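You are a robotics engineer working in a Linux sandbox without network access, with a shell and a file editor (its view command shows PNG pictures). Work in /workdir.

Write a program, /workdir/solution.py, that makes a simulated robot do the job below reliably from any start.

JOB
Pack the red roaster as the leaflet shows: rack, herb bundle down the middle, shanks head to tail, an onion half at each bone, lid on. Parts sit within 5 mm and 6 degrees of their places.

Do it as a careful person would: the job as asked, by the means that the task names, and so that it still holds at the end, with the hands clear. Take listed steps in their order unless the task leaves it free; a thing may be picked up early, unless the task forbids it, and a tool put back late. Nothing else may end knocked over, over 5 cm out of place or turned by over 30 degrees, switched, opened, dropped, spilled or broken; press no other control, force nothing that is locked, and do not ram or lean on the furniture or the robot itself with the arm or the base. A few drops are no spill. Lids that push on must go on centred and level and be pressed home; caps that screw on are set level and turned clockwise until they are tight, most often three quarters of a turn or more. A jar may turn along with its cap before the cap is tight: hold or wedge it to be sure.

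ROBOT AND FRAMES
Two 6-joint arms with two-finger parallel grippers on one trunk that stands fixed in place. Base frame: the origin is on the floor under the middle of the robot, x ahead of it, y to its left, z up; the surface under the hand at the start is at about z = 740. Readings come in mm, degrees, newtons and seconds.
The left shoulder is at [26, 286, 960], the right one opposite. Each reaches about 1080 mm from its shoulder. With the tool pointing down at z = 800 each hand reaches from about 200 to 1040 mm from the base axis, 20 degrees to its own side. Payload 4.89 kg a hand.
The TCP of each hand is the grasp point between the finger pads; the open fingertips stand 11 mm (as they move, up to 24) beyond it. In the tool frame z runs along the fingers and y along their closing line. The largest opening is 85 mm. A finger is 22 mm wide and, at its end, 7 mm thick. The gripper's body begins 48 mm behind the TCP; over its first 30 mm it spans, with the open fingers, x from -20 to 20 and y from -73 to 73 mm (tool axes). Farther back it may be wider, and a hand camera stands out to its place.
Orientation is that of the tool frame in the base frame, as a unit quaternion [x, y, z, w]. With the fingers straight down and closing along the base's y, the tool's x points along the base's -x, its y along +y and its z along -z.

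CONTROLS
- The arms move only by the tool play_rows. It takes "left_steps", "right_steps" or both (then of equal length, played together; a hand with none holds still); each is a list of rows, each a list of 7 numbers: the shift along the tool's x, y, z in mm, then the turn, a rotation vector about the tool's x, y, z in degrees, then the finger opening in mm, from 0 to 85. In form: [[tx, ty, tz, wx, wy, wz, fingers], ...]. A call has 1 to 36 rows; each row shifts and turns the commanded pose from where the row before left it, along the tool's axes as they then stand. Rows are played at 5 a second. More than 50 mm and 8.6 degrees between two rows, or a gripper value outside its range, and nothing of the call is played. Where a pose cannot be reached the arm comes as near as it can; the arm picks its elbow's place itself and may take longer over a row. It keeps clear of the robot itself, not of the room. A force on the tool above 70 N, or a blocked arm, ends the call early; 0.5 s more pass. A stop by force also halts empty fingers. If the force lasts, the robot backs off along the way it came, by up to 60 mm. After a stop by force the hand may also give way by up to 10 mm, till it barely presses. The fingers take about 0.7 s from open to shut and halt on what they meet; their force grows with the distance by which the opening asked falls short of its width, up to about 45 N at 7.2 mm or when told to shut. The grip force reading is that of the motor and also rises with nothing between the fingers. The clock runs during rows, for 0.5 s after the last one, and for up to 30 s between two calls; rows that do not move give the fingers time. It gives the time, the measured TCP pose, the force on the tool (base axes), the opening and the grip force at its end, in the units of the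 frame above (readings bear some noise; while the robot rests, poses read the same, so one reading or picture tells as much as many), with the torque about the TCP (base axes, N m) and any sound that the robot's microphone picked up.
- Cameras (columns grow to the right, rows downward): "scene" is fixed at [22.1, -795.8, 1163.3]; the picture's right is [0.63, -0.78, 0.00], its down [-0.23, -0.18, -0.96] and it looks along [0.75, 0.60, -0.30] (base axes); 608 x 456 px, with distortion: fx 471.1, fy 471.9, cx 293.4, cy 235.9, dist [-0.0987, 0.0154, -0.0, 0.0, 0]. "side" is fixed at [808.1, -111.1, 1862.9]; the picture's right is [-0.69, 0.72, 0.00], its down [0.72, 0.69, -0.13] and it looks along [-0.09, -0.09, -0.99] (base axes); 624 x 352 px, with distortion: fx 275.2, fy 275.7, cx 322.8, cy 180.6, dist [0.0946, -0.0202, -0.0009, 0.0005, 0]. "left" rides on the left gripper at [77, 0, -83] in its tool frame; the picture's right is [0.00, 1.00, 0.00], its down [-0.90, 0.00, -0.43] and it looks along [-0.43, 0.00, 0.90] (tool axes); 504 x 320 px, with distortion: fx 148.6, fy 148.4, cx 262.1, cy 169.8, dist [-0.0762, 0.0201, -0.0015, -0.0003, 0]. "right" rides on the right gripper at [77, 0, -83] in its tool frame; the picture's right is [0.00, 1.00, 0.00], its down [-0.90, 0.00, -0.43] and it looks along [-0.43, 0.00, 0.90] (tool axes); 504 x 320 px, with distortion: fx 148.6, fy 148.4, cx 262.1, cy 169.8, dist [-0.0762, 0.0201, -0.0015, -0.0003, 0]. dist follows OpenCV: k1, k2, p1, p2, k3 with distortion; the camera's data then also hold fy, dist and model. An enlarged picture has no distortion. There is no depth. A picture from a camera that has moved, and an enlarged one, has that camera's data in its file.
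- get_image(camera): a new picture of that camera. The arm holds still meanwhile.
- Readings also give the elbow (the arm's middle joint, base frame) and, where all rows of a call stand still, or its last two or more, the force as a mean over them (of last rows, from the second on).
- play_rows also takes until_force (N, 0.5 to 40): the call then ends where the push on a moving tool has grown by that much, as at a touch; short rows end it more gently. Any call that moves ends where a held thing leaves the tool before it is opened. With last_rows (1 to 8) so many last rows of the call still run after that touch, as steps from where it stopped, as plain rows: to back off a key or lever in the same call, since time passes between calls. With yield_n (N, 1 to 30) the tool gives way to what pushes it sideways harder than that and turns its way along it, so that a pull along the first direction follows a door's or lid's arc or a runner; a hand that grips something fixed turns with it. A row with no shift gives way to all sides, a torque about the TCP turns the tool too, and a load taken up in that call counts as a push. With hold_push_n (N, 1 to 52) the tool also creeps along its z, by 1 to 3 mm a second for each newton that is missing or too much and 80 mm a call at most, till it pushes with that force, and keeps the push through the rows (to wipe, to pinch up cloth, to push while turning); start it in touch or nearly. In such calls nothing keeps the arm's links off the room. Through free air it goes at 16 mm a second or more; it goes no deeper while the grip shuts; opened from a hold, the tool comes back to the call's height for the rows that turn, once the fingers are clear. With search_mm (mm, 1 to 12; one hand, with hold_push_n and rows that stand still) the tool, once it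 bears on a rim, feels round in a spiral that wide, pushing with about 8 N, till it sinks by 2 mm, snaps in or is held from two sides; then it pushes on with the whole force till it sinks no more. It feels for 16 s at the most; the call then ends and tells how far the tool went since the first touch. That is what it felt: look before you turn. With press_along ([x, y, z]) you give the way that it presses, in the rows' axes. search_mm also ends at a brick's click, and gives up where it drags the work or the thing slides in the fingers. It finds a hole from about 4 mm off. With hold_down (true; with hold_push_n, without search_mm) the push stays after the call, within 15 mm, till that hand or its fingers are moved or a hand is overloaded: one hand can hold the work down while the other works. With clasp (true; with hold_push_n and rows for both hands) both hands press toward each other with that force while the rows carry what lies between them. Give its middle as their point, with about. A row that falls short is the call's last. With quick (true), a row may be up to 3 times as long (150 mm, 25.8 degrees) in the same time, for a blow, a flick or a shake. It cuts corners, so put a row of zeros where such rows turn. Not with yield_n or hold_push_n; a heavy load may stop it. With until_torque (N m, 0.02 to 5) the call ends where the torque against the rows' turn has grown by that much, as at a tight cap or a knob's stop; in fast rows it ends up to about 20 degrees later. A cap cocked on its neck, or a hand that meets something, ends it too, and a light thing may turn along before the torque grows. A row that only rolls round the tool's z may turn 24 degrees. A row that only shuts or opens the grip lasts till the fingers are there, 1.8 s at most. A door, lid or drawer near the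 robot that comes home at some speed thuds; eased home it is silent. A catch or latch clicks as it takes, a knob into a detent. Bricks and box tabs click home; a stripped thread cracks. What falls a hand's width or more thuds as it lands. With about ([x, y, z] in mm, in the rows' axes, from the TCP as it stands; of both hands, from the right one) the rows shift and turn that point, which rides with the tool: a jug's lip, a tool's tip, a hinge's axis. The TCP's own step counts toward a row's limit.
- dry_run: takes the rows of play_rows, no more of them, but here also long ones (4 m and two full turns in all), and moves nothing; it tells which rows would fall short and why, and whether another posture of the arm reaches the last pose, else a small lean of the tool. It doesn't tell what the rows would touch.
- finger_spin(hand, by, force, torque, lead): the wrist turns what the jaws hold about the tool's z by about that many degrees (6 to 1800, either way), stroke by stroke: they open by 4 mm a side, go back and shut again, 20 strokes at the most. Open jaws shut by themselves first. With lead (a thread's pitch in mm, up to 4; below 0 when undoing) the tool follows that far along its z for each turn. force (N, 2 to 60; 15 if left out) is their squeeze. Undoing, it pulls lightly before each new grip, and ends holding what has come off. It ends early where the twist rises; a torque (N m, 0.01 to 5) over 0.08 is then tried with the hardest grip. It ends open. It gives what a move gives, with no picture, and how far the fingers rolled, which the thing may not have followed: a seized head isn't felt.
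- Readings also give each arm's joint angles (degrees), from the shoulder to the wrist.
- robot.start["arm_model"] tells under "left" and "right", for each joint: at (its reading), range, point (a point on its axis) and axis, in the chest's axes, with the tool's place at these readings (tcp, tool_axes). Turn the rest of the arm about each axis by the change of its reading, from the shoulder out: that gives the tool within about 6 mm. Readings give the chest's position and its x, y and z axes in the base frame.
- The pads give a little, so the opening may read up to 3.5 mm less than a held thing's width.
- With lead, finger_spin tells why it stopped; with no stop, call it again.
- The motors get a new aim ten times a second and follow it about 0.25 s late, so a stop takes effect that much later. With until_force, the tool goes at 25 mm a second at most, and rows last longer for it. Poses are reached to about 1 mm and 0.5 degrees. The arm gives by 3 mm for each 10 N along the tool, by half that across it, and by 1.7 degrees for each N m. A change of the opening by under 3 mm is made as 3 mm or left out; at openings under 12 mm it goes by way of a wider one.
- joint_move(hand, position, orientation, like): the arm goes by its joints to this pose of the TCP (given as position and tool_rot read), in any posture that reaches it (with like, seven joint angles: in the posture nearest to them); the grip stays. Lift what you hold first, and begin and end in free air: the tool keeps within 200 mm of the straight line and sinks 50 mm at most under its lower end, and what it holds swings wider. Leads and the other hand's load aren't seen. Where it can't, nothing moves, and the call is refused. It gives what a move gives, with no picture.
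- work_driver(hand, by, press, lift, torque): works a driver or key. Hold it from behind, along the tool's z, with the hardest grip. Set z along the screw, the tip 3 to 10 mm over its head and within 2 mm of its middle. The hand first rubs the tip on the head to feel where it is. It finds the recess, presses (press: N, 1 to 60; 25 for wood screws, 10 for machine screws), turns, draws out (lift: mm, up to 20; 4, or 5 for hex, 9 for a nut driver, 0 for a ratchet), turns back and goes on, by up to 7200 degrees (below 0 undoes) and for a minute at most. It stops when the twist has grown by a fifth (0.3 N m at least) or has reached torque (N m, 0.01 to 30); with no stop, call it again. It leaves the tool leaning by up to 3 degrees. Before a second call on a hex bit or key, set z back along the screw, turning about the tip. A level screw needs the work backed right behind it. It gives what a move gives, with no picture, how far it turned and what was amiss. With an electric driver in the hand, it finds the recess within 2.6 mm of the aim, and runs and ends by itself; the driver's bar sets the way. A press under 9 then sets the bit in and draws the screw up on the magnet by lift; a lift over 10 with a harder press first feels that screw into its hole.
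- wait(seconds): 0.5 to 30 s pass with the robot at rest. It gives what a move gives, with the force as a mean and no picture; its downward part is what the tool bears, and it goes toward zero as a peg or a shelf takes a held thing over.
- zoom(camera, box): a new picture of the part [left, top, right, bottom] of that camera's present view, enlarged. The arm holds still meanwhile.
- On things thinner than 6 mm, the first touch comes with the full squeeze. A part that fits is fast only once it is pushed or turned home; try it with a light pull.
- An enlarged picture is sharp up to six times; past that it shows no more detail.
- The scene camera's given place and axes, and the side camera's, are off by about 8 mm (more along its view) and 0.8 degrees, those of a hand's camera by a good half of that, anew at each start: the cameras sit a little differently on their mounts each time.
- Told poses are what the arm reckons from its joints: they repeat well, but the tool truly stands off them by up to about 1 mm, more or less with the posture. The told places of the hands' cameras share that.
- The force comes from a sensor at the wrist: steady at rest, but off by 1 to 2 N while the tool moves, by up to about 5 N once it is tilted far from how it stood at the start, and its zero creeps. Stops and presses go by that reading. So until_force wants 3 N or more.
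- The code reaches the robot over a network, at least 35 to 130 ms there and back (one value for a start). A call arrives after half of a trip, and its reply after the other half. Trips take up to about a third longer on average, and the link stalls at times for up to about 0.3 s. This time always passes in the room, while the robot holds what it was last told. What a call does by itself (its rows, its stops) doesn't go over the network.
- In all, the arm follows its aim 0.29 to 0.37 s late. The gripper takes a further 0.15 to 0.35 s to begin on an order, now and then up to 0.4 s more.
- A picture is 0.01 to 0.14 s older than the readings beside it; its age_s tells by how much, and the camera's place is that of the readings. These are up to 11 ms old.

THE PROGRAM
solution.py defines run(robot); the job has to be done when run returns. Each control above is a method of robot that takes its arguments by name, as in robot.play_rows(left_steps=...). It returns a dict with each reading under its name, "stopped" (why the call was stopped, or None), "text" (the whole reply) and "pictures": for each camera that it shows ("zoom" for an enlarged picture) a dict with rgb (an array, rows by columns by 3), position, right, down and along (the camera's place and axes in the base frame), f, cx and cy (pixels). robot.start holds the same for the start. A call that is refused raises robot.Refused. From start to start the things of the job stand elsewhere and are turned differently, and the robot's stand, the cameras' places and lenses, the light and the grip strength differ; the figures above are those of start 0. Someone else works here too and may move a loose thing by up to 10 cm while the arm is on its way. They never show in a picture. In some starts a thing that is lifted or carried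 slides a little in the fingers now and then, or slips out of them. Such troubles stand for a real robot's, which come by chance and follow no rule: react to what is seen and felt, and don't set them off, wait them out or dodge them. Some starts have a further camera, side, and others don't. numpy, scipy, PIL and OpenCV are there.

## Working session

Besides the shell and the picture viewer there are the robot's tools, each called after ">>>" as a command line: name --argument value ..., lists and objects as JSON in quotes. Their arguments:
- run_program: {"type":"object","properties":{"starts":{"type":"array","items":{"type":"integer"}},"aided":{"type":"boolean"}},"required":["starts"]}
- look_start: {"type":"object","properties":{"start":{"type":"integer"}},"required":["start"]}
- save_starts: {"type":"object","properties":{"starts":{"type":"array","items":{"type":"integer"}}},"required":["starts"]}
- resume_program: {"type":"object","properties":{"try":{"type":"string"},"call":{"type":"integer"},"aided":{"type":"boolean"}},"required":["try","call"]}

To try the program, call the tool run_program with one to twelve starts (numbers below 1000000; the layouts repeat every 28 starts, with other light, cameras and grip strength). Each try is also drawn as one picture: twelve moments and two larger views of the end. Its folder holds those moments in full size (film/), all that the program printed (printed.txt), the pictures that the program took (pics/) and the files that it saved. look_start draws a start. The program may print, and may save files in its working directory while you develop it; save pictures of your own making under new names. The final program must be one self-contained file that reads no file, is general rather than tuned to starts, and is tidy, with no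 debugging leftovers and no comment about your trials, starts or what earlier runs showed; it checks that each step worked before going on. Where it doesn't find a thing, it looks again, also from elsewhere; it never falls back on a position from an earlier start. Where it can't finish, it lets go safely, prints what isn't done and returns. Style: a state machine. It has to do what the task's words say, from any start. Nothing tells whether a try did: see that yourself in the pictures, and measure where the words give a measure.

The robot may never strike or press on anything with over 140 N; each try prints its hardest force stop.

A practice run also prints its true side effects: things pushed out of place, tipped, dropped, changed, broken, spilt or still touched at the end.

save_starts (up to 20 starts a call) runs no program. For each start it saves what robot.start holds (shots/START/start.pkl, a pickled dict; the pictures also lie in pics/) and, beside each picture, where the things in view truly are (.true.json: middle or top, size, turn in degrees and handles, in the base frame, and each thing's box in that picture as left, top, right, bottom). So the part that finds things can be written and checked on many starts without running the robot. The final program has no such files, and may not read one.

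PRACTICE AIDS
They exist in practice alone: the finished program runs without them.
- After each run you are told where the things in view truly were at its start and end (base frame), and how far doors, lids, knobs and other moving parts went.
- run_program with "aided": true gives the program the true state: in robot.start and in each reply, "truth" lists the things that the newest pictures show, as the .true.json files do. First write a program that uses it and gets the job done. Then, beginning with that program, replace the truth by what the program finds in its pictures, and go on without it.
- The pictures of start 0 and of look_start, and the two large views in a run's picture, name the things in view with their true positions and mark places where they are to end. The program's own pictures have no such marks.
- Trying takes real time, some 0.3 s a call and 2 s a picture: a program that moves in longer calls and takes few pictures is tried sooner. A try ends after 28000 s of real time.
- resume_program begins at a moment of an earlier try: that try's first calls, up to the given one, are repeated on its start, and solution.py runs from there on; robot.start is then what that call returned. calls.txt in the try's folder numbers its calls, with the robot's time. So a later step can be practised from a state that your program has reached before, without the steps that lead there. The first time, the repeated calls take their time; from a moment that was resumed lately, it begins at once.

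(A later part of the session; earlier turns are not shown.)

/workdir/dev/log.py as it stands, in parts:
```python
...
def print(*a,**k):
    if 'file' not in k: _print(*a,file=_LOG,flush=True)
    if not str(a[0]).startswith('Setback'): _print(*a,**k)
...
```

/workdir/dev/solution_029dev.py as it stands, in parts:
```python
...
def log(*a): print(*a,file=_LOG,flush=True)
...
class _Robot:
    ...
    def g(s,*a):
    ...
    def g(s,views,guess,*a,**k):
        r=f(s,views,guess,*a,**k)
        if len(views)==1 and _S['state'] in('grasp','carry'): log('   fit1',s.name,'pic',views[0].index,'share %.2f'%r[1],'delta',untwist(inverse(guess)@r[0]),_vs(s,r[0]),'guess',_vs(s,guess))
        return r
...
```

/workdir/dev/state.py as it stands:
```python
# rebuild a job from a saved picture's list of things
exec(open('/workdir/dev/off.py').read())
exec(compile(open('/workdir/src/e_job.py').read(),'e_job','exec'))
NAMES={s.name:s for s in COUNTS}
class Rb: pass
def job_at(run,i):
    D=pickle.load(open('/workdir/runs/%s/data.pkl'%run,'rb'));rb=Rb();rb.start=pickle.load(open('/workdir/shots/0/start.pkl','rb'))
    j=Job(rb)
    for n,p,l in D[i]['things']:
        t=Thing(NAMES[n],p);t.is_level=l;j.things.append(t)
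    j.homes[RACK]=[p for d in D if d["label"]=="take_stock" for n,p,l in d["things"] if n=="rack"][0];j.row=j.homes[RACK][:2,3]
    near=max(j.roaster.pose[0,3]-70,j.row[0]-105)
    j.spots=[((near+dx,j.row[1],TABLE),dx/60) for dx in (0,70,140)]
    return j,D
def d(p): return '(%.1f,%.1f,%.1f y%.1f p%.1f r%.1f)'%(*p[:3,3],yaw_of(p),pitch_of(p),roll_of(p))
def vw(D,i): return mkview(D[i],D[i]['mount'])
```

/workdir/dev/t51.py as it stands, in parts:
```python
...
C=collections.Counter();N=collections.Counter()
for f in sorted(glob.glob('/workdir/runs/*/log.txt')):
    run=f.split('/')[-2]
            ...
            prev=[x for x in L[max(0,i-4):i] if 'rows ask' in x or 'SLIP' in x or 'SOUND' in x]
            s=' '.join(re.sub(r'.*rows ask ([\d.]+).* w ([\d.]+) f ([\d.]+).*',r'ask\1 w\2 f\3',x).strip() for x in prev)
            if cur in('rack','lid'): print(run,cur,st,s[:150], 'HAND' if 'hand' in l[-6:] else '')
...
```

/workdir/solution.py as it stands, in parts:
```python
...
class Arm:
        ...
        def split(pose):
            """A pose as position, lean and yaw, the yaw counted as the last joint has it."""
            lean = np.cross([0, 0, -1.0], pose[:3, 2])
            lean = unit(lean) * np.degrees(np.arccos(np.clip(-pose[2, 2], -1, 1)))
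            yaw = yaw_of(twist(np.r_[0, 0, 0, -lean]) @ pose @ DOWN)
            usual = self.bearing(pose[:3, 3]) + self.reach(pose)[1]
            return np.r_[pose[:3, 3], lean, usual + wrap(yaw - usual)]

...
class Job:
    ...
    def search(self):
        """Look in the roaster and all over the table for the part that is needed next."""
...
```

```bash
cd /workdir && for s in 306 308; do echo == $s; grep -n -E "herb|SLIP|Setback" runs/039_start$s/log.txt | head -50 | cut -c1-200; done
```

```text
== 306
8:   scan [882. 161.] 240 left 14s ['shank ERR(-0.9,-1.5,-0.7 y0.7 t0)', 'shank ERR(-1.2,-1.2,-1.7 y0.1 t0)', 'onion half ERR(-1.2,-1.9,0.2 y0.0 t0)', 'onion half ERR(-1.1,-2.0,-0.0 y0.0 t0)', 'herb b
15:   stock herb bundle (1020.5,179.3,758.2 y43.5 p2.4 r0.1)
43:MEASURE t=110 call 59 pic 23 herb bundle right
44:   refit herb bundle True level (1019.5,180.1,761.0 y44.4 p-0.0 r-0.0)  ERR(-0.5,-0.9,-0.0 y-0.6 t0) share 0.93 free (1020.0,179.6,759.6 y45.4 p-1.4 r-0.1) flat 0.90
45:MAKE_PLAN t=122 call 64 pic 25 herb bundle left
47:GRASP t=122 call 64 pic 25 herb bundle left
49:   fit1 herb bundle pic 25 share 0.94 delta [0.2 0.1 0.  0.  0.  0. ]  ERR(-0.5,-0.7,0.0 y-0.6 t0) guess  ERR(-0.5,-0.9,-0.0 y-0.6 t0)
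52:CARRY t=138 call 69 pic 26 herb bundle left
53:   fit1 herb bundle pic 26 share 0.94 delta [ 0.4 -1.9  0.6 -0.   0.9 -0.5]  ERR(-0.3,-1.2,0.3 y-0.3 t2) guess  ERR(-0.7,0.7,-0.4 y0.3 t2)
54:SET_DOWN t=143 call 72 pic 27 herb bundle left
60:CHOOSE t=157 call 78 pic 27 herb bundle left
61:MEASURE t=157 call 78 pic 27 herb bundle left
62:   refit herb bundle True level (761.0,-29.1,749.0 y-0.8 p0.0 r0.0)  ERR(0.0,0.9,0.0 y-0.8 t0) share 0.92 free (761.0,-29.0,749.6 y-0.8 p0.4 r-0.0) flat 0.91
63:MAKE_PLAN t=168 call 83 pic 29 herb bundle right
65:GRASP t=168 call 83 pic 29 herb bundle right
67:   fit1 herb bundle pic 29 share 0.96 delta [ 0.7  0.3  0.1 -0.   0.   0.3]  ERR(0.8,1.2,0.1 y-0.5 t0) guess  ERR(0.0,0.9,0.0 y-0.8 t0)
70:CARRY t=183 call 88 pic 30 herb bundle right
72:    SLIP after 3.8s moved [ 33.5 -98.5 140.2] carry
74:Setback: stopped in row 4 (right hand): the held thing left the tool; the commanded pose is now the measured one
75:RECOVER t=187 call 90 pic 30 herb bundle right
76:TAKE_STOCK t=187 call 90 pic 30 herb bundle right
86:INSPECT t=196 call 98 pic 34 herb bundle right
90:CHOOSE t=199 call 102 pic 36 herb bundle right
91:SEARCH t=199 call 102 pic 36 herb bundle right
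94:   scan [ 732. -104.] 160 right 6s ['herb bundle ERR(0.4,-0.2,1.1 y-1.4 t61)']
95:INSPECT t=211 call 114 pic 42 herb bundle right
99:CHOOSE t=215 call 118 pic 44 herb bundle right
100:MEASURE t=215 call 118 pic 44 herb bundle right
101:   refit herb bundle True level (776.4,-115.6,749.0 y-0.4 p-0.0 r0.0)  ERR(0.4,0.4,-0.0 y-0.4 t61) share 0.60 free (775.6,-114.2,754.9 y0.9 p-5.1 r-0.1) flat 0.59
102:MAKE_PLAN t=220 call 122 pic 46 herb bundle right
104:GRASP t=220 call 122 pic 46 herb bundle right
106:   fit1 herb bundle pic 46 share 0.93 delta [ 1.2 -0.3 -0.3 -0.   0.  -0. ]  ERR(1.6,0.1,-0.3 y-0.4 t61) guess  ERR(0.4,0.4,-0.0 y-0.4 t61)
109:CARRY t=239 call 127 pic 47 herb bundle right
111:    SLIP after 2.4s moved [  0.7  -1.9 137.8] carry
112:Setback: stopped in row 8 (right hand): the held thing left the tool; the commanded pose is now the measured one
113:RECOVER t=242 call 128 pic 47 herb bundle right
114:TAKE_STOCK t=242 call 128 pic 47 herb bundle right
115:   scan [ 771. -132.] 240 right 8s ['herb bundle ERR(0.7,0.0,-0.1 y0.0 t4)']
123:   stock herb bundle (721.7,-101.0,745.9 y140.0 p-1.6 r-0.0)
124:INSPECT t=247 call 132 pic 49 herb bundle right
128:CHOOSE t=252 call 136 pic 51 herb bundle right
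129:MEASURE t=252 call 136 pic 51 herb bundle right
130:   refit herb bundle True level (720.7,-98.8,749.0 y139.1 p-0.0 r0.0)  ERR(-0.3,2.2,3.0 y-0.9 t4) share 0.74 free (721.0,-99.9,746.3 y139.5 p0.0 r-0.0) flat 0.72
131:MAKE_PLAN t=258 call 140 pic 53 herb bundle right
133:GRASP t=258 call 140 pic 53 herb bundle right
135:   fit1 herb bundle pic 53 share 0.87 delta [ 1.7 -0.5 -0.8  0.   0.1  0.6]  ERR(0.7,0.6,2.2 y-0.3 t4) guess  ERR(-0.3,2.2,3.0 y-0.9 t4)
138:CARRY t=274 call 145 pic 54 herb bundle right
139:   fit1 herb bundle pic 54 share 0.86 delta [ 4.6  0.8 -4.4 -0.  -1.   0.5]  ERR(3.4,1.1,-1.7 y-0.1 t12) guess  ERR(-1.2,0.2,2.7 y-0.5 t12)
143:SET_DOWN t=279 call 149 pic 56 herb bundle right
149:INSPECT t=297 call 155 pic 56 herb bundle right
== 308
8:   scan [768.  63.] 240 right 18s ['shank ERR(0.6,0.8,-2.6 y0.9 t0)', 'shank ERR(-0.2,1.2,-1.2 y1.3 t0)', 'onion half ERR(1.0,2.0,-2.9 y0.0 t26)', 'onion half ERR(1.6,1.4,-4.3 y0.0 t0)', 'herb bundl
15:   stock herb bundle (974.2,126.2,754.7 y90.2 p-0.0 r-0.0)
43:MEASURE t=109 call 59 pic 23 herb bundle right
44:   refit herb bundle True level (967.7,119.7,761.0 y89.8 p0.0 r0.0)  ERR(-2.3,-3.3,-0.0 y-0.2 t0) share 0.96 free (969.0,119.4,758.4 y90.0 p-0.4 r-0.0) flat 0.90
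45:MAKE_PLAN t=118 call 64 pic 25 herb bundle left
47:GRASP t=118 call 64 pic 25 herb bundle left
49:   fit1 herb bundle pic 25 share 0.95 delta [-0.5  0.1 -0.4 -0.   0.1  0.2]  ERR(-2.2,-2.9,-0.4 y-0.0 t0) guess  ERR(-2.3,-3.3,-0.0 y-0.2 t0)
52:CARRY t=134 call 69 pic 26 herb bundle left
54:    SLIP after 6.6s moved [-297.9 -263.2  127.2] carry
56:Setback: stopped in row 16 (left hand): the held thing left the tool; the commanded pose is now the measured one
57:RECOVER t=140 call 71 pic 26 herb bundle left
58:TAKE_STOCK t=140 call 71 pic 26 herb bundle left
59:   scan [ 683. -126.] 240 right 12s ['herb bundle ERR(0.8,0.2,-2.3 y0.7 t65)']
67:   stock herb bundle (682.8,-126.8,745.7 y0.7 p3.4 r0.0)
68:INSPECT t=152 call 76 pic 28 herb bundle right
72:CHOOSE t=156 call 80 pic 30 herb bundle right
73:MEASURE t=156 call 80 pic 30 herb bundle right
74:   refit herb bundle True level (683.1,-127.4,749.0 y-0.0 p0.0 r0.0)  ERR(1.1,-0.4,1.0 y-0.0 t65) share 0.91 free (683.3,-127.0,747.6 y0.5 p2.0 r0.0) flat 0.80
75:MAKE_PLAN t=160 call 84 pic 32 herb bundle right
77:GRASP t=160 call 84 pic 32 herb bundle right
79:   fit1 herb bundle pic 32 share 0.93 delta [-0.1  0.3 -0.7 -0.   0.1  0.2]  ERR(1.0,-0.2,0.3 y0.2 t65) guess  ERR(1.1,-0.4,1.0 y-0.0 t65)
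82:CARRY t=176 call 89 pic 33 herb bundle right
83:   fit1 herb bundle pic 33 share 0.85 delta [ 2.2 -1.  -5.7  0.  -8.6 -1.2]  ERR(2.9,-0.5,-5.3 y-1.2 t65) guess  ERR(0.7,0.5,0.4 y-0.1 t65)
87:SET_DOWN t=180 call 93 pic 35 herb bundle right
93:INSPECT t=196 call 99 pic 35 herb bundle right
94:   refit herb bundle True NOTLEVEL (751.1,-323.1,756.4 y3.7 p1.5 r-0.1)  ERR(1.1,0.9,-4.6 y-0.3 t65) share 0.99 free (751.1,-323.1,756.4 y3.7 p1.5 r-0.1)
97:   in: herb bundle (-2.4,0.6,16.5 y1.8 p1.5 r-0.1) TRUE (-3.0,0.1,21.0 y2.0 p-0.0 r0.0) t65
98:CHOOSE t=200 call 103 pic 37 herb bundle right
99:MEASURE t=200 call 103 pic 37 herb bundle right
100:MAKE_PLAN t=200 call 103 pic 37 herb bundle right
102:GRASP t=200 call 103 pic 37 herb bundle right
104:   fit1 herb bundle pic 37 share 0.88 delta [ 0.7 -0.8 -0.  -0.  -0.1 -0.3]  ERR(1.8,0.1,-4.6 y-0.6 t65) guess  ERR(1.1,0.9,-4.6 y-0.3 t65)
107:CARRY t=214 call 108 pic 38 herb bundle right
108:   fit1 herb bundle pic 38 share 0.95 delta [  2.3  -0.4  -2.2   0.  -12.6  -1.1]  ERR(3.5,-0.5,-7.7 y1.9 t66) guess  ERR(1.2,-0.1,-5.5 y2.9 t66)
109:SET_DOWN t=218 call 111 pic 39 herb bundle right
115:INSPECT t=234 call 117 pic 39 herb bundle right
119:CHOOSE t=238 call 121 pic 41 herb bundle right
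120:MEASURE t=238 call 121 pic 41 herb bundle right
121:   refit herb bundle True level (681.4,-127.3,749.0 y1.2 p0.0 r-0.0)  ERR(1.4,-0.3,1.0 y0.2 t65) share 0.92 free (681.6,-126.8,747.5 y1.7 p1.7 r0.4) flat 0.82
122:MAKE_PLAN t=243 call 125 pic 43 herb bundle right
124:GRASP t=243 call 125 pic 43 herb bundle right
126:   fit1 herb bundle pic 43 share 0.94 delta [-0.1  0.4 -0.7 -0.   0.1  0.3]  ERR(1.3,0.1,0.3 y0.5 t65) guess  ERR(1.4,-0.3,1.0 y0.2 t65)
129:CARRY t=259 call 130 pic 44 herb bundle right
130:   fit1 herb bundle pic 44 share 0.88 delta [ 1.8 -0.8 -5.9  0.  -8.9 -1.4]  ERR(3.6,-0.4,-5.2 y-1.8 t64) guess  ERR(1.8,0.3,0.8 y-0.4 t64)
134:SET_DOWN t=264 call 134 pic 46 herb bundle right
140:INSPECT t=280 call 140 pic 46 herb bundle right
141:   refit herb bundle True NOTLEVEL (751.4,-324.5,753.3 y4.3 p1.2 r-0.4)  ERR(1.4,0.5,-7.7 y0.3 t65) share 0.98 free (751.4,-324.5,753.3 y4.3 p1.2 r-0.4)
144:   in: herb bundle (-2.2,-0.5,13.3 y2.6 p1.2 r-0.4) TRUE (-3.0,-0.9,21.0 y2.0 p-0.0 r0.0) t65
145:CHOOSE t=283 call 144 pic 48 herb bundle right
146:MEASURE t=283 call 144 pic 48 herb bundle right
```

```bash
cd /workdir && sed -n 43,74p runs/039_start306/log.txt | cut -c1-220; echo ...; sed -n 100,113p runs/039_start306/log.txt | cut -c1-220; echo; sed -n 43,57p runs/039_start308/log.txt | cut -c1-220; ls runs/039_start308; cat runs/039_start308/printed.txt | tail -5
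```

```text
MEASURE t=110 call 59 pic 23 herb bundle right
   refit herb bundle True level (1019.5,180.1,761.0 y44.4 p-0.0 r-0.0)  ERR(-0.5,-0.9,-0.0 y-0.6 t0) share 0.93 free (1020.0,179.6,759.6 y45.4 p-1.4 r-0.1) flat 0.90
MAKE_PLAN t=122 call 64 pic 25 herb bundle left
   plan hold (-16.2,5.8,23.3 y2.4 p-9.7 r-14.2) w19.5 goal (759.6,-28.6,748.8 y0.0 p-0.0 r0.0) margins 8 8 room 12.0/12.0
GRASP t=122 call 64 pic 25 herb bundle left
    #66 l 17 rows ask 35.5 -> [993.0, 183.2, 841.0] F [-0.5, 0.1, 0.5] w 35.3 f 0.0 
   fit1 herb bundle pic 25 share 0.94 delta [0.2 0.1 0.  0.  0.  0. ]  ERR(-0.5,-0.7,0.0 y-0.6 t0) guess  ERR(-0.5,-0.9,-0.0 y-0.6 t0)
    #68 l 24 rows ask 35.5 -> [1003.1, 173.6, 785.3] F [-0.1, -0.2, 0.2] w 35.3 f 0.1 
    #69 l 3 rows ask 14.5 -> [1003.0, 173.7, 784.8] F [-0.1, 0.1, 0.2] w 17.5 f 16.2 
CARRY t=138 call 69 pic 26 herb bundle left
   fit1 herb bundle pic 26 share 0.94 delta [ 0.4 -1.9  0.6 -0.   0.9 -0.5]  ERR(-0.3,-1.2,0.3 y-0.3 t2) guess  ERR(-0.7,0.7,-0.4 y0.3 t2)
SET_DOWN t=143 call 72 pic 27 herb bundle left
    #74 l 10 rows ask 14.5 -> [743.5, -22.5, 779.3] F [-0.5, -1.2, 0.7] w 17.5 f 15.1 
    #75 l 24 rows ask 14.5 -> [743.4, -22.5, 772.7] F [-0.5, -0.7, 2.1] w 17.5 f 14.9 stopped in row 13 (left hand): the force on the tool changed by as much as was asked; the 
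   rests -0.2 over; off [0.  0.1 0.1 0.2 0.3 0.1]  ERR(-1.5,0.4,-0.4 y-0.2 t1)
    #76 l 3 rows ask 34.5 -> [743.4, -22.5, 772.7] F [-0.2, -1.0, 0.8] w 34.6 f 0.0 
   let go at (759.5,-28.6,748.6 y-0.2 p0.3 r-0.2)  ERR(-1.5,1.4,-0.4 y-0.2 t0)
CHOOSE t=157 call 78 pic 27 herb bundle left
MEASURE t=157 call 78 pic 27 herb bundle left
   refit herb bundle True level (761.0,-29.1,749.0 y-0.8 p0.0 r0.0)  ERR(0.0,0.9,0.0 y-0.8 t0) share 0.92 free (761.0,-29.0,749.6 y-0.8 p0.4 r-0.0) flat 0.91
MAKE_PLAN t=168 call 83 pic 29 herb bundle right
   plan hold (-0.0,0.0,19.3 y0.0 p-0.0 r0.0) w19.5 goal (829.1,-224.6,762.2 y0.5 p-0.0 r-0.0) margins 8 8 room 12.0/12.0
GRASP t=168 call 83 pic 29 herb bundle right
    #85 r 21 rows ask 35.5 -> [761.3, -29.7, 828.4] F [-0.6, 0.3, 0.6] w 35.3 f 0.1 
   fit1 herb bundle pic 29 share 0.96 delta [ 0.7  0.3  0.1 -0.   0.   0.3]  ERR(0.8,1.2,0.1 y-0.5 t0) guess  ERR(0.0,0.9,0.0 y-0.8 t0)
    #87 r 25 rows ask 35.5 -> [761.8, -29.1, 768.9] F [-0.6, 0.2, 0.9] w 35.3 f 0.0 
    #88 r 3 rows ask 14.5 -> [761.9, -29.1, 769.1] F [-0.5, 0.1, 3.1] w 17.9 f 17.8 
CARRY t=183 call 88 pic 30 herb bundle right
    #90 r 7 rows ask 14.5 -> [795.4, -127.6, 909.3] F [-0.6, 0.3, 0.3] w 14.8 f 0.1 stopped in row 4 (right hand): the held thing left the tool; the commanded pose is now the
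    SLIP after 3.8s moved [ 33.5 -98.5 140.2] carry
    SOUND ['heard: thud']
Setback: stopped in row 4 (right hand): the held thing left the tool; the commanded pose is now the measured one
...
MEASURE t=215 call 118 pic 44 herb bundle right
   refit herb bundle True level (776.4,-115.6,749.0 y-0.4 p-0.0 r0.0)  ERR(0.4,0.4,-0.0 y-0.4 t61) share 0.60 free (775.6,-114.2,754.9 y0.9 p-5.1 r-0.1) flat 0.59
MAKE_PLAN t=220 call 122 pic 46 herb bundle right
   plan hold (-33.7,0.0,20.2 y0.0 p-30.0 r0.0) w19.5 goal (759.6,-28.6,748.8 y0.0 p-0.0 r0.0) margins 6 8 room -22.5/12.0
GRASP t=220 call 122 pic 46 herb bundle right
    #124 r 21 rows ask 54.0 -> [746.7, -107.7, 830.2] F [-0.7, 1.5, -0.1] w 54.0 f 0.0 
   fit1 herb bundle pic 46 share 0.93 delta [ 1.2 -0.3 -0.3 -0.   0.  -0. ]  ERR(1.6,0.1,-0.3 y-0.4 t61) guess  ERR(0.4,0.4,-0.0 y-0.4 t61)
    #126 r 25 rows ask 54.0 -> [746.7, -108.3, 769.4] F [-1.0, 2.0, 0.0] w 54.0 f 0.1 
    #127 r 3 rows ask 14.5 -> [746.7, -106.0, 771.0] F [0.6, 6.0, 2.1] w 18.6 f 19.8 
CARRY t=239 call 127 pic 47 herb bundle right
    #128 r 8 rows ask 14.5 -> [747.4, -107.9, 908.8] F [-1.2, 1.7, -0.9] w 14.8 f 0.0 stopped in row 8 (right hand): the held thing left the tool; the commanded pose is now the
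    SLIP after 2.4s moved [  0.7  -1.9 137.8] carry
Setback: stopped in row 8 (right hand): the held thing left the tool; the commanded pose is now the measured one
RECOVER t=242 call 128 pic 47 herb bundle right

MEASURE t=109 call 59 pic 23 herb bundle right
   refit herb bundle True level (967.7,119.7,761.0 y89.8 p0.0 r0.0)  ERR(-2.3,-3.3,-0.0 y-0.2 t0) share 0.96 free (969.0,119.4,758.4 y90.0 p-0.4 r-0.0) flat 0.90
MAKE_PLAN t=118 call 64 pic 25 herb bundle left
   plan hold (-15.8,-2.6,21.4 y-1.2 p-9.9 r7.1) w19.5 goal (684.0,-127.1,748.8 y0.0 p-0.0 r0.0) margins 8 8 room 12.0/12.0
GRASP t=118 call 64 pic 25 herb bundle left
    #66 l 17 rows ask 35.5 -> [957.2, 135.2, 842.6] F [-0.2, 0.8, 1.0] w 35.5 f 0.1 
   fit1 herb bundle pic 25 share 0.95 delta [-0.5  0.1 -0.4 -0.   0.1  0.2]  ERR(-2.2,-2.9,-0.4 y-0.0 t0) guess  ERR(-2.3,-3.3,-0.0 y-0.2 t0)
    #68 l 25 rows ask 35.5 -> [965.2, 134.6, 782.7] F [-0.5, 1.0, 0.8] w 35.5 f 0.0 
    #69 l 3 rows ask 14.5 -> [965.4, 134.9, 782.5] F [-1.5, 1.7, 1.0] w 17.5 f 16.0 
CARRY t=134 call 69 pic 26 herb bundle left
    #71 l 16 rows ask 14.5 -> [667.5, -128.3, 909.7] F [0.2, 1.2, -0.5] w 6.5 f 0.0 stopped in row 16 (left hand): the held thing left the tool; the commanded pose is now the
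    SLIP after 6.6s moved [-297.9 -263.2  127.2] carry
    SOUND ['heard: thud']
Setback: stopped in row 16 (left hand): the held thing left the tool; the commanded pose is now the measured one
RECOVER t=140 call 71 pic 26 herb bundle left
calls.txt
data.pkl
film
film.png
log.txt
pics
printed.txt
solution.py
Cannot go on: dev: stuck
Not in place: herb bundle, left shank, right shank, far onion half, near onion half, lid
```

```bash
cd /workdir && ls runs | awk -F_ '{print $1}' | sort | uniq -c | tr '\n' ' '; echo; grep -H "SLIP" runs/0[2-4]*/log.txt | wc -l; cat dev/sum.py | head -40
```

```text
      1 002       1 004       1 005       1 006       1 007       1 008       1 009       1 010       1 011       1 012       1 013      10 014       1 015       6 016       6 017       1 018       8 019       6 020       6 021       4 022       2 023       4 024       6 025       1 026       1 027       1 028       9 029       6 030       5 031       1 032       6 033      12 034       8 035       3 036       6 037       6 038      12 039      12 040 
260
import sys,re
# one line per transfer
for d in sys.argv[1:]:
    print('==',d);o=''
    err=lambda l:(re.findall(r'ERR\(([^)]*)\)',l) or [''])[0]
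    st=''
    for l in open(d+'/log.txt'):
        l=l.rstrip();w=l.split()
        if not w: continue
        if w[0].isupper() and w[0]!='SOUND' and not l.startswith(' '): st=w[0]
        if l.startswith('MEASURE'):
            if o: print(o)
            o='c%s p%s %s'%(w[3],w[5],w[6])
        elif l.startswith('GRASP'): o+=' '+w[-1][0].upper()
        elif w[0]=='refit' and st=='MEASURE': o+=' m[%s%s %s]'%('' if 'True' in l else 'LOST ','~' if 'NOTL' in l else '',err(l))
        elif w[0]=='refit' and ('NOTL' in l or 'False' in l): o+=' !%s%s[%s]'%(w[1],'~' if 'True' in l else 'LOST',err(l))
        elif w[0]=='plan': o+=' x%s room %s'%(w[2].split(',')[0][1:],w[-1])
        elif w[0][0]=='#' and st=='GRASP': fo=re.search(r' f ([\d.]+)',l).group(1)
        elif l.startswith('CARRY'): o+=' f'+fo
        elif w[0]=='fit1' and w[1]!='roaster': o+=' %s%s'%(st[0].lower(),l.split('share ')[1][:4])
        elif w[0]=='rests': o+=' h'+w[1]
        elif w[0]=='in:': last=l;ins.append(l)
        elif w[0]=='roaster': ins=[];filled=l.count("'")//2;o+=' =%d'%filled
        elif l.startswith('END'):
            print(o);o='';print(l)
        elif w[0] in('SOUND','SLIP') or not l.startswith(' ') and not w[0].isupper(): o+=' <'+re.sub(r'stopped in row \d+ \(\w+ hand\): |; the commanded.*|Setback: ','',l.strip())[:90]+'>'
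        elif w[0]=='scan' and o: o+=' scan(%s)'%l.split('[',2)[2][:90]
    if o: print(o)
```

```bash
cd /workdir && cat > dev/t54.py <<'E'
import glob,re,sys
for f in sorted(glob.glob('runs/*/log.txt')):
    d=f.split('/')[1]
    try: src=open(f.replace('log.txt','solution.py')).read()
    except: continue
    sab='sabot' in src.lower() or '_DROP' in src
    L=open(f).read().split('\n');plan=last=what='';
    for i,l in enumerate(L):
        if l.strip().startswith('plan hold'): plan=l.strip()[10:50]
        if l.startswith('CARRY'): what=l;last=L[i-1]
        if 'SLIP' in l and i>0:
            m=re.search(r'ask ([\d.]+).* w ([\d.]+) f ([\d.]+)',L[i-1]);g=re.search(r'ask ([\d.]+).* w ([\d.]+) f ([\d.]+)',last)
            if m and g and len(src.split('_draw2')[-1])<60: print(d,what.split()[6][:5],plan,'grip',g.groups(),'after',m.groups(),l.strip()[5:16],'thud' if 'thud' in L[i+1] else '')
E
python3 dev/t54.py > /tmp/o.txt; wc -l /tmp/o.txt; grep herb /tmp/o.txt | cut -c1-200; echo; grep -v herb /tmp/o.txt | awk '{print $1,$2,$(NF-5),$(NF-4),$(NF-3)}' | head -0; python3 - <<'E'
import re
n=0
for l in open('/tmp/o.txt'):
    m=re.search(r"after \('([\d.]+)', '([\d.]+)', '([\d.]+)'\)",l)
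    a,w,f=map(float,m.groups())
    if abs(a-w)>1.0 and 'herb' not in l: print(l.strip()[:170]);n+=1
print(n)
E
```

```text
50 /tmp/o.txt
029_start129 herb (-15.4,0.0,19.0 y0.0 p-10.0 r0.0) w19.5  grip ('14.5', '19.2', '14.1') after ('14.5', '14.0', '0.1') after 7.0s  
034_start183 herb (-14.0,-4.5,12.8 y-0.0 p-0.0 r18.8) w53. grip ('14.5', '17.9', '17.1') after ('46.6', '48.1', '5.8') after 82.6s 
039_start302 herb (-0.0,0.0,19.3 y0.0 p-0.0 r0.0) w19.5 go grip ('14.5', '18.6', '12.5') after ('14.5', '14.8', '0.1') after 2.5s  thud
039_start306 herb (-0.0,0.0,19.3 y0.0 p-0.0 r0.0) w19.5 go grip ('14.5', '17.9', '17.8') after ('14.5', '14.8', '0.1') after 3.8s  thud
039_start306 herb (-33.7,0.0,20.2 y0.0 p-30.0 r0.0) w19.5  grip ('14.5', '18.6', '19.8') after ('14.5', '14.8', '0.0') after 2.4s  
039_start306 herb (-0.0,0.0,19.3 y0.0 p-0.0 r0.0) w19.5 go grip ('14.5', '17.5', '13.7') after ('14.5', '14.8', '0.1') after 2.2s  
039_start306 herb (-0.0,0.0,19.3 y0.0 p-0.0 r0.0) w19.5 go grip ('14.5', '17.5', '15.9') after ('14.5', '14.8', '0.0') after 4.1s  thud
039_start307 herb (-0.0,0.0,19.3 y0.0 p-0.0 r0.0) w19.5 go grip ('14.5', '18.0', '15.5') after ('14.5', '14.8', '0.0') after 4.0s  thud
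039_start308 herb (-15.8,-2.6,21.4 y-1.2 p-9.9 r7.1) w19.5 grip ('14.5', '17.5', '16.0') after ('14.5', '6.5', '0.0') after 6.6s  thud
039_start308 herb (-0.0,0.0,19.3 y0.0 p-0.0 r0.0) w19.5 go grip ('14.5', '17.5', '15.8') after ('14.5', '14.5', '0.1') after 6.1s  
039_start308 herb (15.4,0.0,19.0 y0.0 p10.0 r0.0) w19.5 go grip ('14.5', '16.5', '8.4') after ('14.5', '15.2', '0.3') after 74.0s 
039_start308 herb (-0.0,0.0,19.3 y0.0 p-0.0 r0.0) w19.5 go grip ('12.2', '14.0', '6.0') after ('12.2', '12.0', '0.1') after 5.8s  thud
039_start308 herb (-3.4,0.0,19.0 y0.0 p-10.0 r0.0) w19.5 g grip ('14.5', '16.8', '13.3') after ('14.5', '14.0', '0.1') after 2.1s  thud
039_start308 herb (-3.4,0.0,19.0 y0.0 p-10.0 r0.0) w19.5 g grip ('14.5', '16.8', '14.2') after ('14.5', '12.8', '0.1') after 8.0s  
039_start311 herb (-0.0,0.0,19.3 y0.0 p-0.0 r0.0) w19.5 go grip ('14.5', '18.3', '14.2') after ('14.5', '14.0', '0.2') after 2.4s  

029_start129 shank (7.0,-2.3,15.7 y180.0 p-0.0 r-12.5) w43. grip ('36.2', '41.6', '21.1') after ('36.2', '35.1', '0.0') after 1.5s
029_start129 lid (-0.0,0.0,57.0 y0.0 p-0.0 r0.0) w37.5 go grip ('0.0', '37.5', '37.6') after ('0.0', '26.7', '0.0') after 2.1s  thud
029_start130 shank (5.4,-2.1,15.6 y178.9 p4.9 r-12.5) w44.1 grip ('34.1', '41.5', '20.8') after ('34.1', '32.0', '0.1') after 2.3s  thud
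029_start130 shank (4.0,-2.1,15.4 y180.0 p-0.0 r-12.5) w46. grip ('35.2', '42.5', '20.5') after ('35.2', '32.3', '0.0') after 1.7s
034_start175 shank (-24.0,1.1,8.9 y0.0 p-0.0 r-0.0) w52.9 g grip ('44.8', '51.2', '16.9') after ('44.8', '41.6', '0.1') after 6.7s
039_start310 shank (-27.4,6.5,11.3 y-175.5 p11.1 r22.4) w53 grip ('42.7', '49.7', '19.9') after ('42.7', '41.0', '0.0') after 11.3s
6
```

```bash
cd /workdir && cat dev/t46.py; cat dev/t53.py; ls dev; ls shots | head -40 | tr '\n' ' '
```

```text
# offline plans at every MAKE_PLAN of the given runs
exec(open('/workdir/dev/state.py').read())
import re
for run in sys.argv[2:]:
    L=open('/workdir/runs/%s/log.txt'%run).read().split('\n')
    for n,l in enumerate(L):
        m=re.match(r'MAKE_PLAN t=\d+ call \d+ pic (\d+) (.*) (left|right)',l)
        if not m or 'plan hold' not in L[n+1] or not re.search(sys.argv[1],m.group(2)): continue
        pic=int(m.group(1));j,D=job_at(run,pic)
        if D[pic]['label']!='grasp': continue
        v=vw(D,pic);th=min(j.known(NAMES[m.group(2)]),key=lambda t:gap(t.pose,v.tool))
        j.filled={s.name:t for s in SLOTS for t in j.contents() if j.fills(t,s)}
        empty=[s for s in SLOTS if s.name not in j.filled];j.slots=[s for s in empty if s.shape is empty[0].shape]
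        j.thing=th;j.arms=[getattr(j,m.group(3))];j.arm=j.arms[0];t0=time.time();j.make_plan();p=j.plan
        old=re.search(r'hold (\(.*?\)) .*goal \((.*?),(.*?),.*margins (.*)',L[n+1])
        if p:
            h=p.grip.hold.tool;oth=j.others(th)
            print(run[4:],pic,th.shape.name[:5],m.group(3)[0],'%.1fs'%(time.time()-t0),'IN' if j.in_roaster(p.goal) else 'out',d(h@DOWN),'tilt %.0f/%.0f'%(tilt_of(p.start@h@DOWN),tilt_of(p.goal@h@DOWN)),p.pick_margin,p.put_margin,'room %.1f/%.1f'%tuple(hand_room(q@h,p.grip.hold.width+4,0,oth)[0] for q in(p.start,p.goal)),'| was',old.group(1),old.group(4))
        else: print(run[4:],pic,th.shape.name,'NONE %.1fs'%(time.time()-t0),'| was',old.group(1),old.group(4))
import re,glob,numpy as np,collections
S=collections.defaultdict(list)
for f in sorted(glob.glob('/workdir/runs/0[23]*/log.txt')):
    run=f.split('/')[-2]
    if run<'026' or run in('039_start306','039_start308'): continue
    st=''
    for l in open(f):
        m=re.match(r'([A-Z_]+) t=',l)
        if m: st=m[1]
        m=re.match(r'   fit1 (.*) pic \d+ share ([\d.]+) delta \[(.*?)\]  ERR\((.*?) y(.*?) t(\d+)\) guess  ERR\((.*?) y(.*?) t',l)
        if m and st=='CARRY' and m[1]!='roaster':
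            d=np.array(m[3].split(),float);e=np.array(m[4].split(','),float);g=np.array(m[7].split(','),float)
            acc=float(m[2])>0.33 and (np.linalg.norm(d[:3])>5 or np.linalg.norm(d[3:])>7)
            S[m[1]].append((run,acc,np.linalg.norm(e),np.linalg.norm(g),d,e,g,m[6]))
for k,v in S.items():
    print(k,len(v),'accepted',sum(x[1] for x in v),'guess err rms %.1f'%np.sqrt(np.mean([x[3]**2 for x in v])),'fit err rms %.1f'%np.sqrt(np.mean([x[2]**2 for x in v])))
    if k!='rack':
      for x in v:
        if x[1] or x[3]>4.5: print('   ',x[0],'ACC' if x[1] else '---','d',x[4],'fit',x[5],'guess',x[6],'t',x[7])
cal.py
cam.py
carve.py
clear.py
clear2.py
clear3.py
drop.py
ed.py
exp.py
fing.py
fitrim.py
fitshank.py
g.py
g2.py
g3.py
g4.py
g5.py
g6.py
g7.py
grips.py
holes.py
ik.py
judge.py
leaf.py
leafcam.npy
lib0.py
log.py
mont.py
off.py
orbit0.pkl
rect.py
shankC.npy
shankR.npy
show.py
solution_016.py
solution_021.py
solution_025.py
solution_029dev.py
state.py
sum.py
t1.py
t10.py
t11.py
t12.py
t13.py
t14.py
t15.py
t16.py
t17.py
t18.out
t18.py
t19.py
t2.py
t20.py
t21.py
t22.py
t3.py
t30.py
t31.py
t32.py
t33.py
t34.py
t35.py
t36.py
t37.py
t38.py
t39.py
t4.py
t40.py
t41.py
t42.py
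t43.py
t44.py
t45.py
t46.py
t47.py
t48.pkl
t48.py
t49.py
t5.py
t50.py
t51.py
t52.py
t53.py
t54.py
t6.py
t7.py
t8.py
t9.py
tab2.py
tex.npy
wall.py
x1.py
x10.py
x11.py
x12.py
x13.py
x2.py
x3.py
x4.py
x5.py
x6.py
x7.py
x8.py
x9.py
0 1 10 11 12 13 14 15 16 17 18 19 2 20 21 22 23 24 25 26 27 3 4 5 6 7 8 9 
```

```bash
cd /workdir && python3 dev/sum.py runs/039_* | sed 's/scan(\])//g' | grep -E "^==|herb|END" | cut -c1-190
```

```text
== runs/039_start300
c37 p17 rack m[ -0.4,-0.7,0.0 y-0.0 t0] x-79.0 room 12.0/3.2 R g0.95 f34.4 <the rack has left the hand>   =0               <SLIP after 104.1s moved [-201.1 -414.8  226.7] inspect> <SOUND ['h
END t=294 real 472 setbacks 50 transfers 4 pics 90
== runs/039_start301
c59 p23 herb m[ -0.8,1.9,0.0 y-0.5 t60] x-0.0 room 12.0/12.0 L g0.95 <the fingers did not get to the herb bundle> =1
c76 p28 herb m[ -0.7,1.6,0.0 y-0.7 t60] x-0.0 room 12.0/12.0 L g0.97 f13.3 c0.92 h-2.3
c95 p32 herb m[ 0.3,0.4,-0.0 y0.1 t59] x-0.0 room 12.0/12.0 R g0.92 f11.7 c0.75 h-0.1 =2
END t=754 real 999 setbacks 3 transfers 14 pics 98
== runs/039_start302
c87 p34 herb m[ -0.4,-1.4,-0.0 y-0.2 t0] x-0.0 room 12.0/12.0 L g0.97 f12.5 <SLIP after 2.5s moved [  0.2   0.1 130.6] carry> <SOUND ['heard: thud']> <the held thing left the tool> scan('her
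c107 p41 herb m[ -0.4,-1.2,-0.0 y-0.4 t120] x-0.0 room 12.0/12.0 L g0.96 f13.6 c0.95 h-2.5
c126 p45 herb m[ 0.8,1.4,-0.0 y-0.3 t120] x-0.0 room 12.0/12.0 R g0.92 f12.4 c0.83 h-0.4 =2
END t=530 real 713 setbacks 2 transfers 11 pics 85
== runs/039_start303
c59 p23 herb m[ 1.7,0.1,-0.0 y0.6 t0] x-12.0 room 12.0/12.0 L g0.96 f12.5 c1.00 h0.2
c78 p27 herb m[ -0.6,0.7,0.0 y-0.3 t0] x-0.0 room 12.0/12.0 R g0.94 f11.7 c0.83 h2.1 =1
c102 p34 herb x-0.0 room 12.0/12.0 R g0.92 f11.6 c0.91 h2.1 =2
END t=876 real 1103 setbacks 5 transfers 17 pics 118
== runs/039_start304
c59 p23 herb m[ 2.0,0.0,0.0 y-0.4 t0] x-3.4 room 12.0/12.0 L g0.94 <the fingers have not closed on the herb bundle as they should> =1
c77 p28 herb m[LOST  25.0,-55.0,0.0 y1.6 t0] <The herb bundle is not where it was.> scan('herb bundle ERR(2.5,-0.4,-0.9 y0.3 t0)']) =1
c91 p34 herb m[ 2.3,-0.4,0.0 y-0.1 t0] x-0.0 room 12.0/12.0 L g0.96 f14.6 c0.93 h-2.2
c110 p38 herb m[ 0.7,0.6,0.0 y-0.2 t0] x-0.0 room 12.0/12.0 R g0.95 f15.0 c0.82 h-1.0 =1
c134 p45 herb x-0.0 room 12.0/12.0 R g0.93 f15.6 c0.86 h-2.5 =2
END t=605 real 773 setbacks 1 transfers 12 pics 87
== runs/039_start305
c77 p27 herb m[~ -1.1,0.3,-0.6 y-1.1 t15] x-12.2 room 12.0/12.0 L g0.93 f9.7 c0.91 h-0.0
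c96 p31 herb m[ 0.7,1.4,-0.0 y-0.2 t0] x-0.0 room 12.0/12.0 R g0.96 f11.3 c0.79 h-0.3 =2
END t=624 real 795 setbacks 0 transfers 12 pics 83
== runs/039_start306
c59 p23 herb m[ -0.5,-0.9,-0.0 y-0.6 t0] x-16.2 room 12.0/12.0 L g0.94 f16.2 c0.94 h-0.2
c78 p27 herb m[ 0.0,0.9,0.0 y-0.8 t0] x-0.0 room 12.0/12.0 R g0.96 f17.8 <SLIP after 3.8s moved [ 33.5 -98.5 140.2] carry> <SOUND ['heard: thud']> <the held thing left the tool>   =1   scan(
c118 p44 herb m[ 0.4,0.4,-0.0 y-0.4 t61] x-33.7 room -22.5/12.0 R g0.93 f19.8 <SLIP after 2.4s moved [  0.7  -1.9 137.8] carry> <the held thing left the tool> scan('herb bundle ERR(0.7,0.0,-
c136 p51 herb m[ -0.3,2.2,3.0 y-0.9 t4] x-0.0 room 12.0/12.0 R g0.87 f15.4 c0.86 h-4.5 !herb~[-0.1,0.8,-2.6 y-0.1 t4] =1
c159 p58 herb x-0.0 room 12.0/12.0 R g0.93 f12.3 c0.95 h-5.9 =1
c177 p62 herb m[ -0.1,0.8,3.0 y-2.4 t4] x-0.0 room 12.0/12.0 R g0.92 f15.9 c0.85 h-4.0 !herb~[0.4,0.0,-2.4 y-0.2 t4] =1
c200 p69 herb x-0.0 room 12.0/12.0 R g0.93 f12.6 c0.97 h-6.2 =1
c218 p73 herb m[ 0.1,2.0,3.0 y-1.0 t4] x-0.0 room 12.0/12.0 R g0.85 f13.7 <SLIP after 2.2s moved [ -0.1  -0.2 142.4] carry> <the held thing left the tool> scan('herb bundle ERR(0.1,-0.3,-0.6
c236 p80 herb m[ 0.4,1.4,3.0 y-1.1 t4] x-0.0 room 12.0/12.0 R g0.87 f14.0 c0.93 h-4.9 =2
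c285 p98 shank m[ -0.8,-0.9,0.0 y0.0 t0] x-24.0 room 12.0/12.0 L g0.97 f22.8 <SLIP after 4.5s moved [ -84.1 -178.5  122.2] carry> <the held thing left the tool> scan('shank ERR(-0.3,0.8,1.0 
c306 p105 herb x-0.0 room 12.0/12.0 R g0.94 f12.3 c0.92 h-6.1 =1
c324 p109 herb m[ -0.7,-0.0,3.0 y-2.0 t4] x-0.0 room 12.0/12.0 R g0.88 f15.9 <SLIP after 4.1s moved [   4.2 -138.4  142.1] carry> <SOUND ['heard: thud']> <the held thing left the tool>   =1 
c363 p126 herb m[ -0.5,3.1,3.0 y-1.1 t4] x-0.0 room 3.6/12.0 R g0.88 <the fingers have not closed on the herb bundle as they should> =1
c379 p131 herb m[ -3.0,3.4,15.0 y-1.9 t4] x-12.0 room 5.7/12.0 R g0.59 <the fingers have not closed on the herb bundle as they should> =1
c395 p136 herb m[ -3.1,4.4,15.0 y-1.0 t4] x-0.0 room 6.3/12.0 R g0.75 <the fingers have not closed on the herb bundle as they should> =1 <no grip on the herb bundle> =1
c421 p143 herb m[ -1.3,2.3,3.0 y-1.9 t4] x-0.0 room 3.9/12.0 R g0.90 <the fingers have not closed on the herb bundle as they should> =1
c437 p148 herb m[ -0.7,1.7,3.0 y-1.7 t4] x-12.0 room 3.2/12.0 R g0.92 <the fingers have not closed on the herb bundle as they should> =1
c453 p153 herb m[ -1.9,5.8,15.0 y-0.5 t4] x12.0 room 6.7/12.0 R g0.59 <the fingers have not closed on the herb bundle as they should> =1 <no grip on the herb bundle> =1
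c479 p160 herb m[ -1.0,8.3,15.0 y-0.9 t4] x-0.0 room 0.4/6.2 R g0.54 <the fingers have not closed on the herb bundle as they should> =1
c495 p165 herb m[LOST  -1.0,8.3,15.0 y-0.9 t4] <The herb bundle is not where it was.>   =1   scan('herb bundle ERR(0.9,-0.5,-1.9 y-0.8 t4)']) =1
c527 p181 herb m[~ -4.8,2.6,7.6 y-1.0 t4] x-0.0 room 3.7/12.0 R g0.85 <the fingers have not closed on the herb bundle as they should> <Cannot go on: dev: stuck> <Not in place: herb bundle, l
END t=1030 real 1218 setbacks 50 transfers 29 pics 184
== runs/039_start307
c59 p23 herb m[ -2.3,0.4,-0.0 y0.3 t0] x-0.0 room 12.0/12.0 L g0.97 f15.5 <SLIP after 4.0s moved [-124.4  -96.9  130.3] carry> <SOUND ['heard: thud']> <the held thing left the tool> scan('he
c80 p30 herb m[ 0.2,-0.4,-0.0 y-0.6 t118] x-0.0 room 9.1/12.0 R g0.95 f15.4 c0.85 h-4.4 =2
END t=578 real 796 setbacks 4 transfers 11 pics 89
== runs/039_start308
c59 p23 herb m[ -2.3,-3.3,-0.0 y-0.2 t0] x-15.8 room 12.0/12.0 L g0.95 f16.0 <SLIP after 6.6s moved [-297.9 -263.2  127.2] carry> <SOUND ['heard: thud']> <the held thing left the tool> scan(
c80 p30 herb m[ 1.1,-0.4,1.0 y-0.0 t65] x-0.0 room 12.0/12.0 R g0.93 f15.4 c0.85 h-1.2 !herb~[1.1,0.9,-4.6 y-0.3 t65] =1
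c103 p37 herb x-0.0 room 12.0/12.0 R g0.88 f11.5 c0.95 h-1.4 =1
c121 p41 herb m[ 1.4,-0.3,1.0 y0.2 t65] x-0.0 room 12.0/12.0 R g0.94 f12.3 c0.88 h-1.3 !herb~[1.4,0.5,-7.7 y0.3 t65] =1
c144 p48 herb x-0.0 room 12.0/12.0 R g0.88 <the fingers did not get to the herb bundle> =2
c155 p51 shank m[ -0.0,0.9,-0.0 y0.5 t0] x4.0 room 12.0/1.1 R g0.95 f21.6 c0.91 h-0.2 !herb~[1.2,-0.0,-6.7 y0.0 t65] =2
c243 p76 onion m[ 0.5,0.6,0.0 y0.0 t0] x-2.1 room 12.0/1.0 R g0.79 f34.1 c0.79 h-0.1 !herb~[1.3,-0.5,-5.1 y0.2 t65] =4
c266 p83 onion x-2.3 room 1.8/12.0 R g0.76 f37.5 c0.85 h0.3 !herb~[1.0,-0.7,-4.4 y-0.0 t65] =3
c302 p91 shank m[ 1.4,0.4,0.0 y0.9 t0] x4.0 room 12.0/0.9 R g0.93 f18.7 c0.75 h1.2 !herb~[0.9,0.8,-4.6 y-0.0 t65] =2
c325 p98 shank x7.0 room 2.7/12.0 R g0.80 f22.0 c0.97 h-2.8 !herb~[1.2,-0.4,-3.7 y0.1 t65] =1
c344 p102 shank x7.0 room 3.7/12.0 R g0.68 f26.4 c0.77 h0.5 !herb~[1.5,-0.4,-4.8 y0.0 t65] =1
c362 p106 herb x-12.0 room 12.0/12.0 R g0.87 f13.8 c0.95 <the right arm falls short of its goal> h3.5 =1
c382 p110 herb x-0.0 room 12.0/12.0 R g0.91 f13.1 c0.86 h-1.4 =1
c401 p115 herb x-0.0 room 12.0/12.0 R g0.82 f16.9 c0.84 h-5.4 !herb~[0.5,-0.3,-4.7 y-0.0 t119] =1
c420 p120 herb x-0.0 room 12.0/12.0 R g0.96 f13.9 c0.95 h-7.6 =0
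c456 p128 herb m[ 0.7,-0.6,1.0 y0.7 t119] x-0.0 room 12.0/12.0 R g0.88 f16.5 c0.76 h-5.3 =2
c479 p135 shank m[ 0.3,-1.1,0.0 y0.5 t0] x16.0 room -0.9/2.2 R g0.88 f26.5 <SLIP after 1.6s moved [-0.3 -0.3 94.1] carry> <the held thing left the tool> scan('shank ERR(1.3,-0.9,-2.5 y0.4 t0
c498 p142 herb x-0.0 room 12.0/12.0 R g0.93 f15.8 <SLIP after 6.1s moved [-32.6 425.8 131.1] carry> <the held thing left the tool> scan('herb bundle ERR(1.4,1.0,-4.5 y0.6 t178)']) =1
c513 p147 herb m[ 1.9,-1.3,1.0 y0.4 t178] x-0.0 room 12.0/12.0 R g0.63 f8.9 c0.65 h-4.2 =2
c536 p154 shank m[ 0.5,1.3,-0.0 y0.4 t0] x4.0 room 3.8/2.3 R g0.91 f23.3 c0.68 h-2.1 !herb~[2.3,0.8,-7.1 y0.1 t178] =1
c580 p165 herb x-0.0 room 12.0/12.0 R g0.57 f8.8 c0.62 h0.3 !herb~[2.2,0.1,-7.1 y-0.2 t178] =1
c599 p170 herb x-0.0 room 12.0/12.0 R g0.90 f8.8 c0.93 h-6.9 =0
c635 p178 herb m[ 2.3,-0.8,1.0 y-0.9 t178] x-0.0 room 12.0/12.0 R g0.65 f7.0 c0.78 h-5.7 !herb~[2.8,-0.4,-7.7 y-0.1 t178] =1
c658 p185 herb x-0.0 room 12.0/11.6 R g0.89 <the fingers did not get to the herb bundle> !herb~[1.6,-1.1,-8.5 y0.2 t178] =1
c669 p188 herb x-0.0 room 12.0/12.0 R g0.90 <the fingers did not get to the herb bundle> !herb~[2.3,-0.2,-11.5 y-0.2 t178] =1
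c680 p191 herb x24.0 room 12.0/12.0 R g0.90 <the fingers did not get to the herb bundle> !herb~[1.4,-0.9,-10.3 y-0.3 t178] =1 <no grip on the herb bundle> !herbLOST[-1.6,39.2,-10.3 y-5.8 t17
c710 p200 herb x-0.0 room 2.5/12.0 R g0.72 f8.4 c0.66 h-4.7 =1
c728 p204 herb m[ 1.2,-1.3,1.0 y0.2 t178] x-0.0 room 12.0/12.0 R g0.61 <the fingers have not closed on the herb bundle as they should> =1
c744 p209 herb m[ 1.9,-1.1,1.0 y0.4 t178] x15.4 room 12.0/12.0 R g0.56 <SLIP after 74.0s moved [-19.1 463.6  -0.2] grasp> <the fingers have not closed on the herb bundle as they should> =1
c760 p214 herb m[~ 1.2,1.3,-3.8 y0.1 t179] x-15.4 room 6.4/12.0 R g0.79 f7.9 c0.78 h-4.4
c779 p218 herb m[~ 1.0,0.8,-4.0 y0.1 t179] x-0.0 room 12.0/12.0 R g0.47 f6.0 c0.37 <SLIP after 5.8s moved [-0.2  0.4 75.1] set_down> <SOUND ['heard: thud']> <the held thing left the tool> sc
c805 p226 herb m[~ 1.2,0.5,-3.4 y-0.1 t115] x-3.4 room 12.0/12.0 R g0.94 f13.3 <SLIP after 2.1s moved [ -0.6  -0.8 127.4] carry> <SOUND ['heard: thud']> <the held thing left the tool> scan('
c823 p233 herb m[~ 1.6,-0.9,-3.8 y0.4 t115] x-3.4 room 12.0/12.0 R g0.94 f11.8 c0.94 h-9.6
c841 p237 herb m[~ 1.3,-0.5,-3.7 y0.3 t115] x-3.4 room 12.0/12.0 R g0.95 f12.4 c0.96 h-9.2
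c859 p241 herb m[~ 1.7,0.0,-4.3 y-0.1 t115] x-0.0 room 9.3/12.0 R g0.93 f9.3 c0.93 h-10.9
c877 p245 herb m[~ 1.1,-0.3,-2.9 y-0.1 t115] x-3.4 room 12.0/12.0 R g0.94 f12.6 c0.93 h-7.9
c895 p249 herb m[ 1.1,-0.4,2.0 y-0.6 t115] x-3.4 room 12.0/12.0 R g0.91 f13.4 c0.84 h-4.6 !herb~[2.0,0.1,-3.7 y0.3 t115] =1
c918 p256 herb x-3.4 room 12.0/12.0 R g0.92 f9.9 c0.92 h-8.8 =1
c936 p260 herb m[~ 0.5,0.5,-2.6 y0.2 t115] x-3.4 room 12.0/12.0 R g0.92 f14.2 c0.94 <SLIP after 8.0s moved [ 2.7  3.2 43.7] set_down> <the herb bundle has left the hand> <Cannot go on: dev: 
END t=1945 real 2365 setbacks 50 transfers 48 pics 264
== runs/039_start309
c59 p23 herb m[ 0.7,0.4,0.0 y0.2 t0] x-3.4 room 12.0/12.0 R g0.91 f13.2 c0.90 h-0.1 =2
END t=405 real 552 setbacks 0 transfers 7 pics 63
== runs/039_start310
c41 p19 rack m[ -0.2,-0.2,0.0 y-0.6 t0] x-79.0 room 12.0/3.2 R g0.95 f26.6 c0.91 h1.4 =1   scan('herb bundle ERR(-0.6,-1.3,0.7 y0.3 t0)']) =1
c79 p33 herb m[ 1.4,1.0,0.0 y-0.4 t0] x-0.0 room 12.0/12.0 L g0.96 f12.2 c0.94 h0.8
c98 p37 herb m[ -0.2,-0.2,0.0 y-0.5 t0] x-0.0 room 12.0/12.0 R g0.95 f12.7 c0.91 h-0.3 =2
END t=624 real 851 setbacks 2 transfers 12 pics 96
== runs/039_start311
c59 p23 herb m[ 0.4,1.7,-0.0 y0.0 t0] x-3.4 room 12.0/12.0 L g0.96 f16.3 c0.94 h-2.8
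c78 p27 herb m[ -0.4,-0.9,-0.0 y0.3 t1] x-0.0 room 12.0/12.0 R g0.92 f14.2 <SLIP after 2.4s moved [  0.1   0.  140.7] carry> <the held thing left the tool> scan('herb bundle ERR(0.2,-1.7,-1.
c97 p34 herb m[ -0.5,-1.2,-0.0 y-0.3 t61] x-0.0 room 12.0/12.0 R g0.91 f14.0 c0.85 h0.1 =2
c218 p67 herb x-0.0 room 12.0/12.0 R g0.82 f14.6 c0.83 h-0.3 =2
END t=996 real 1259 setbacks 3 transfers 21 pics 136
```

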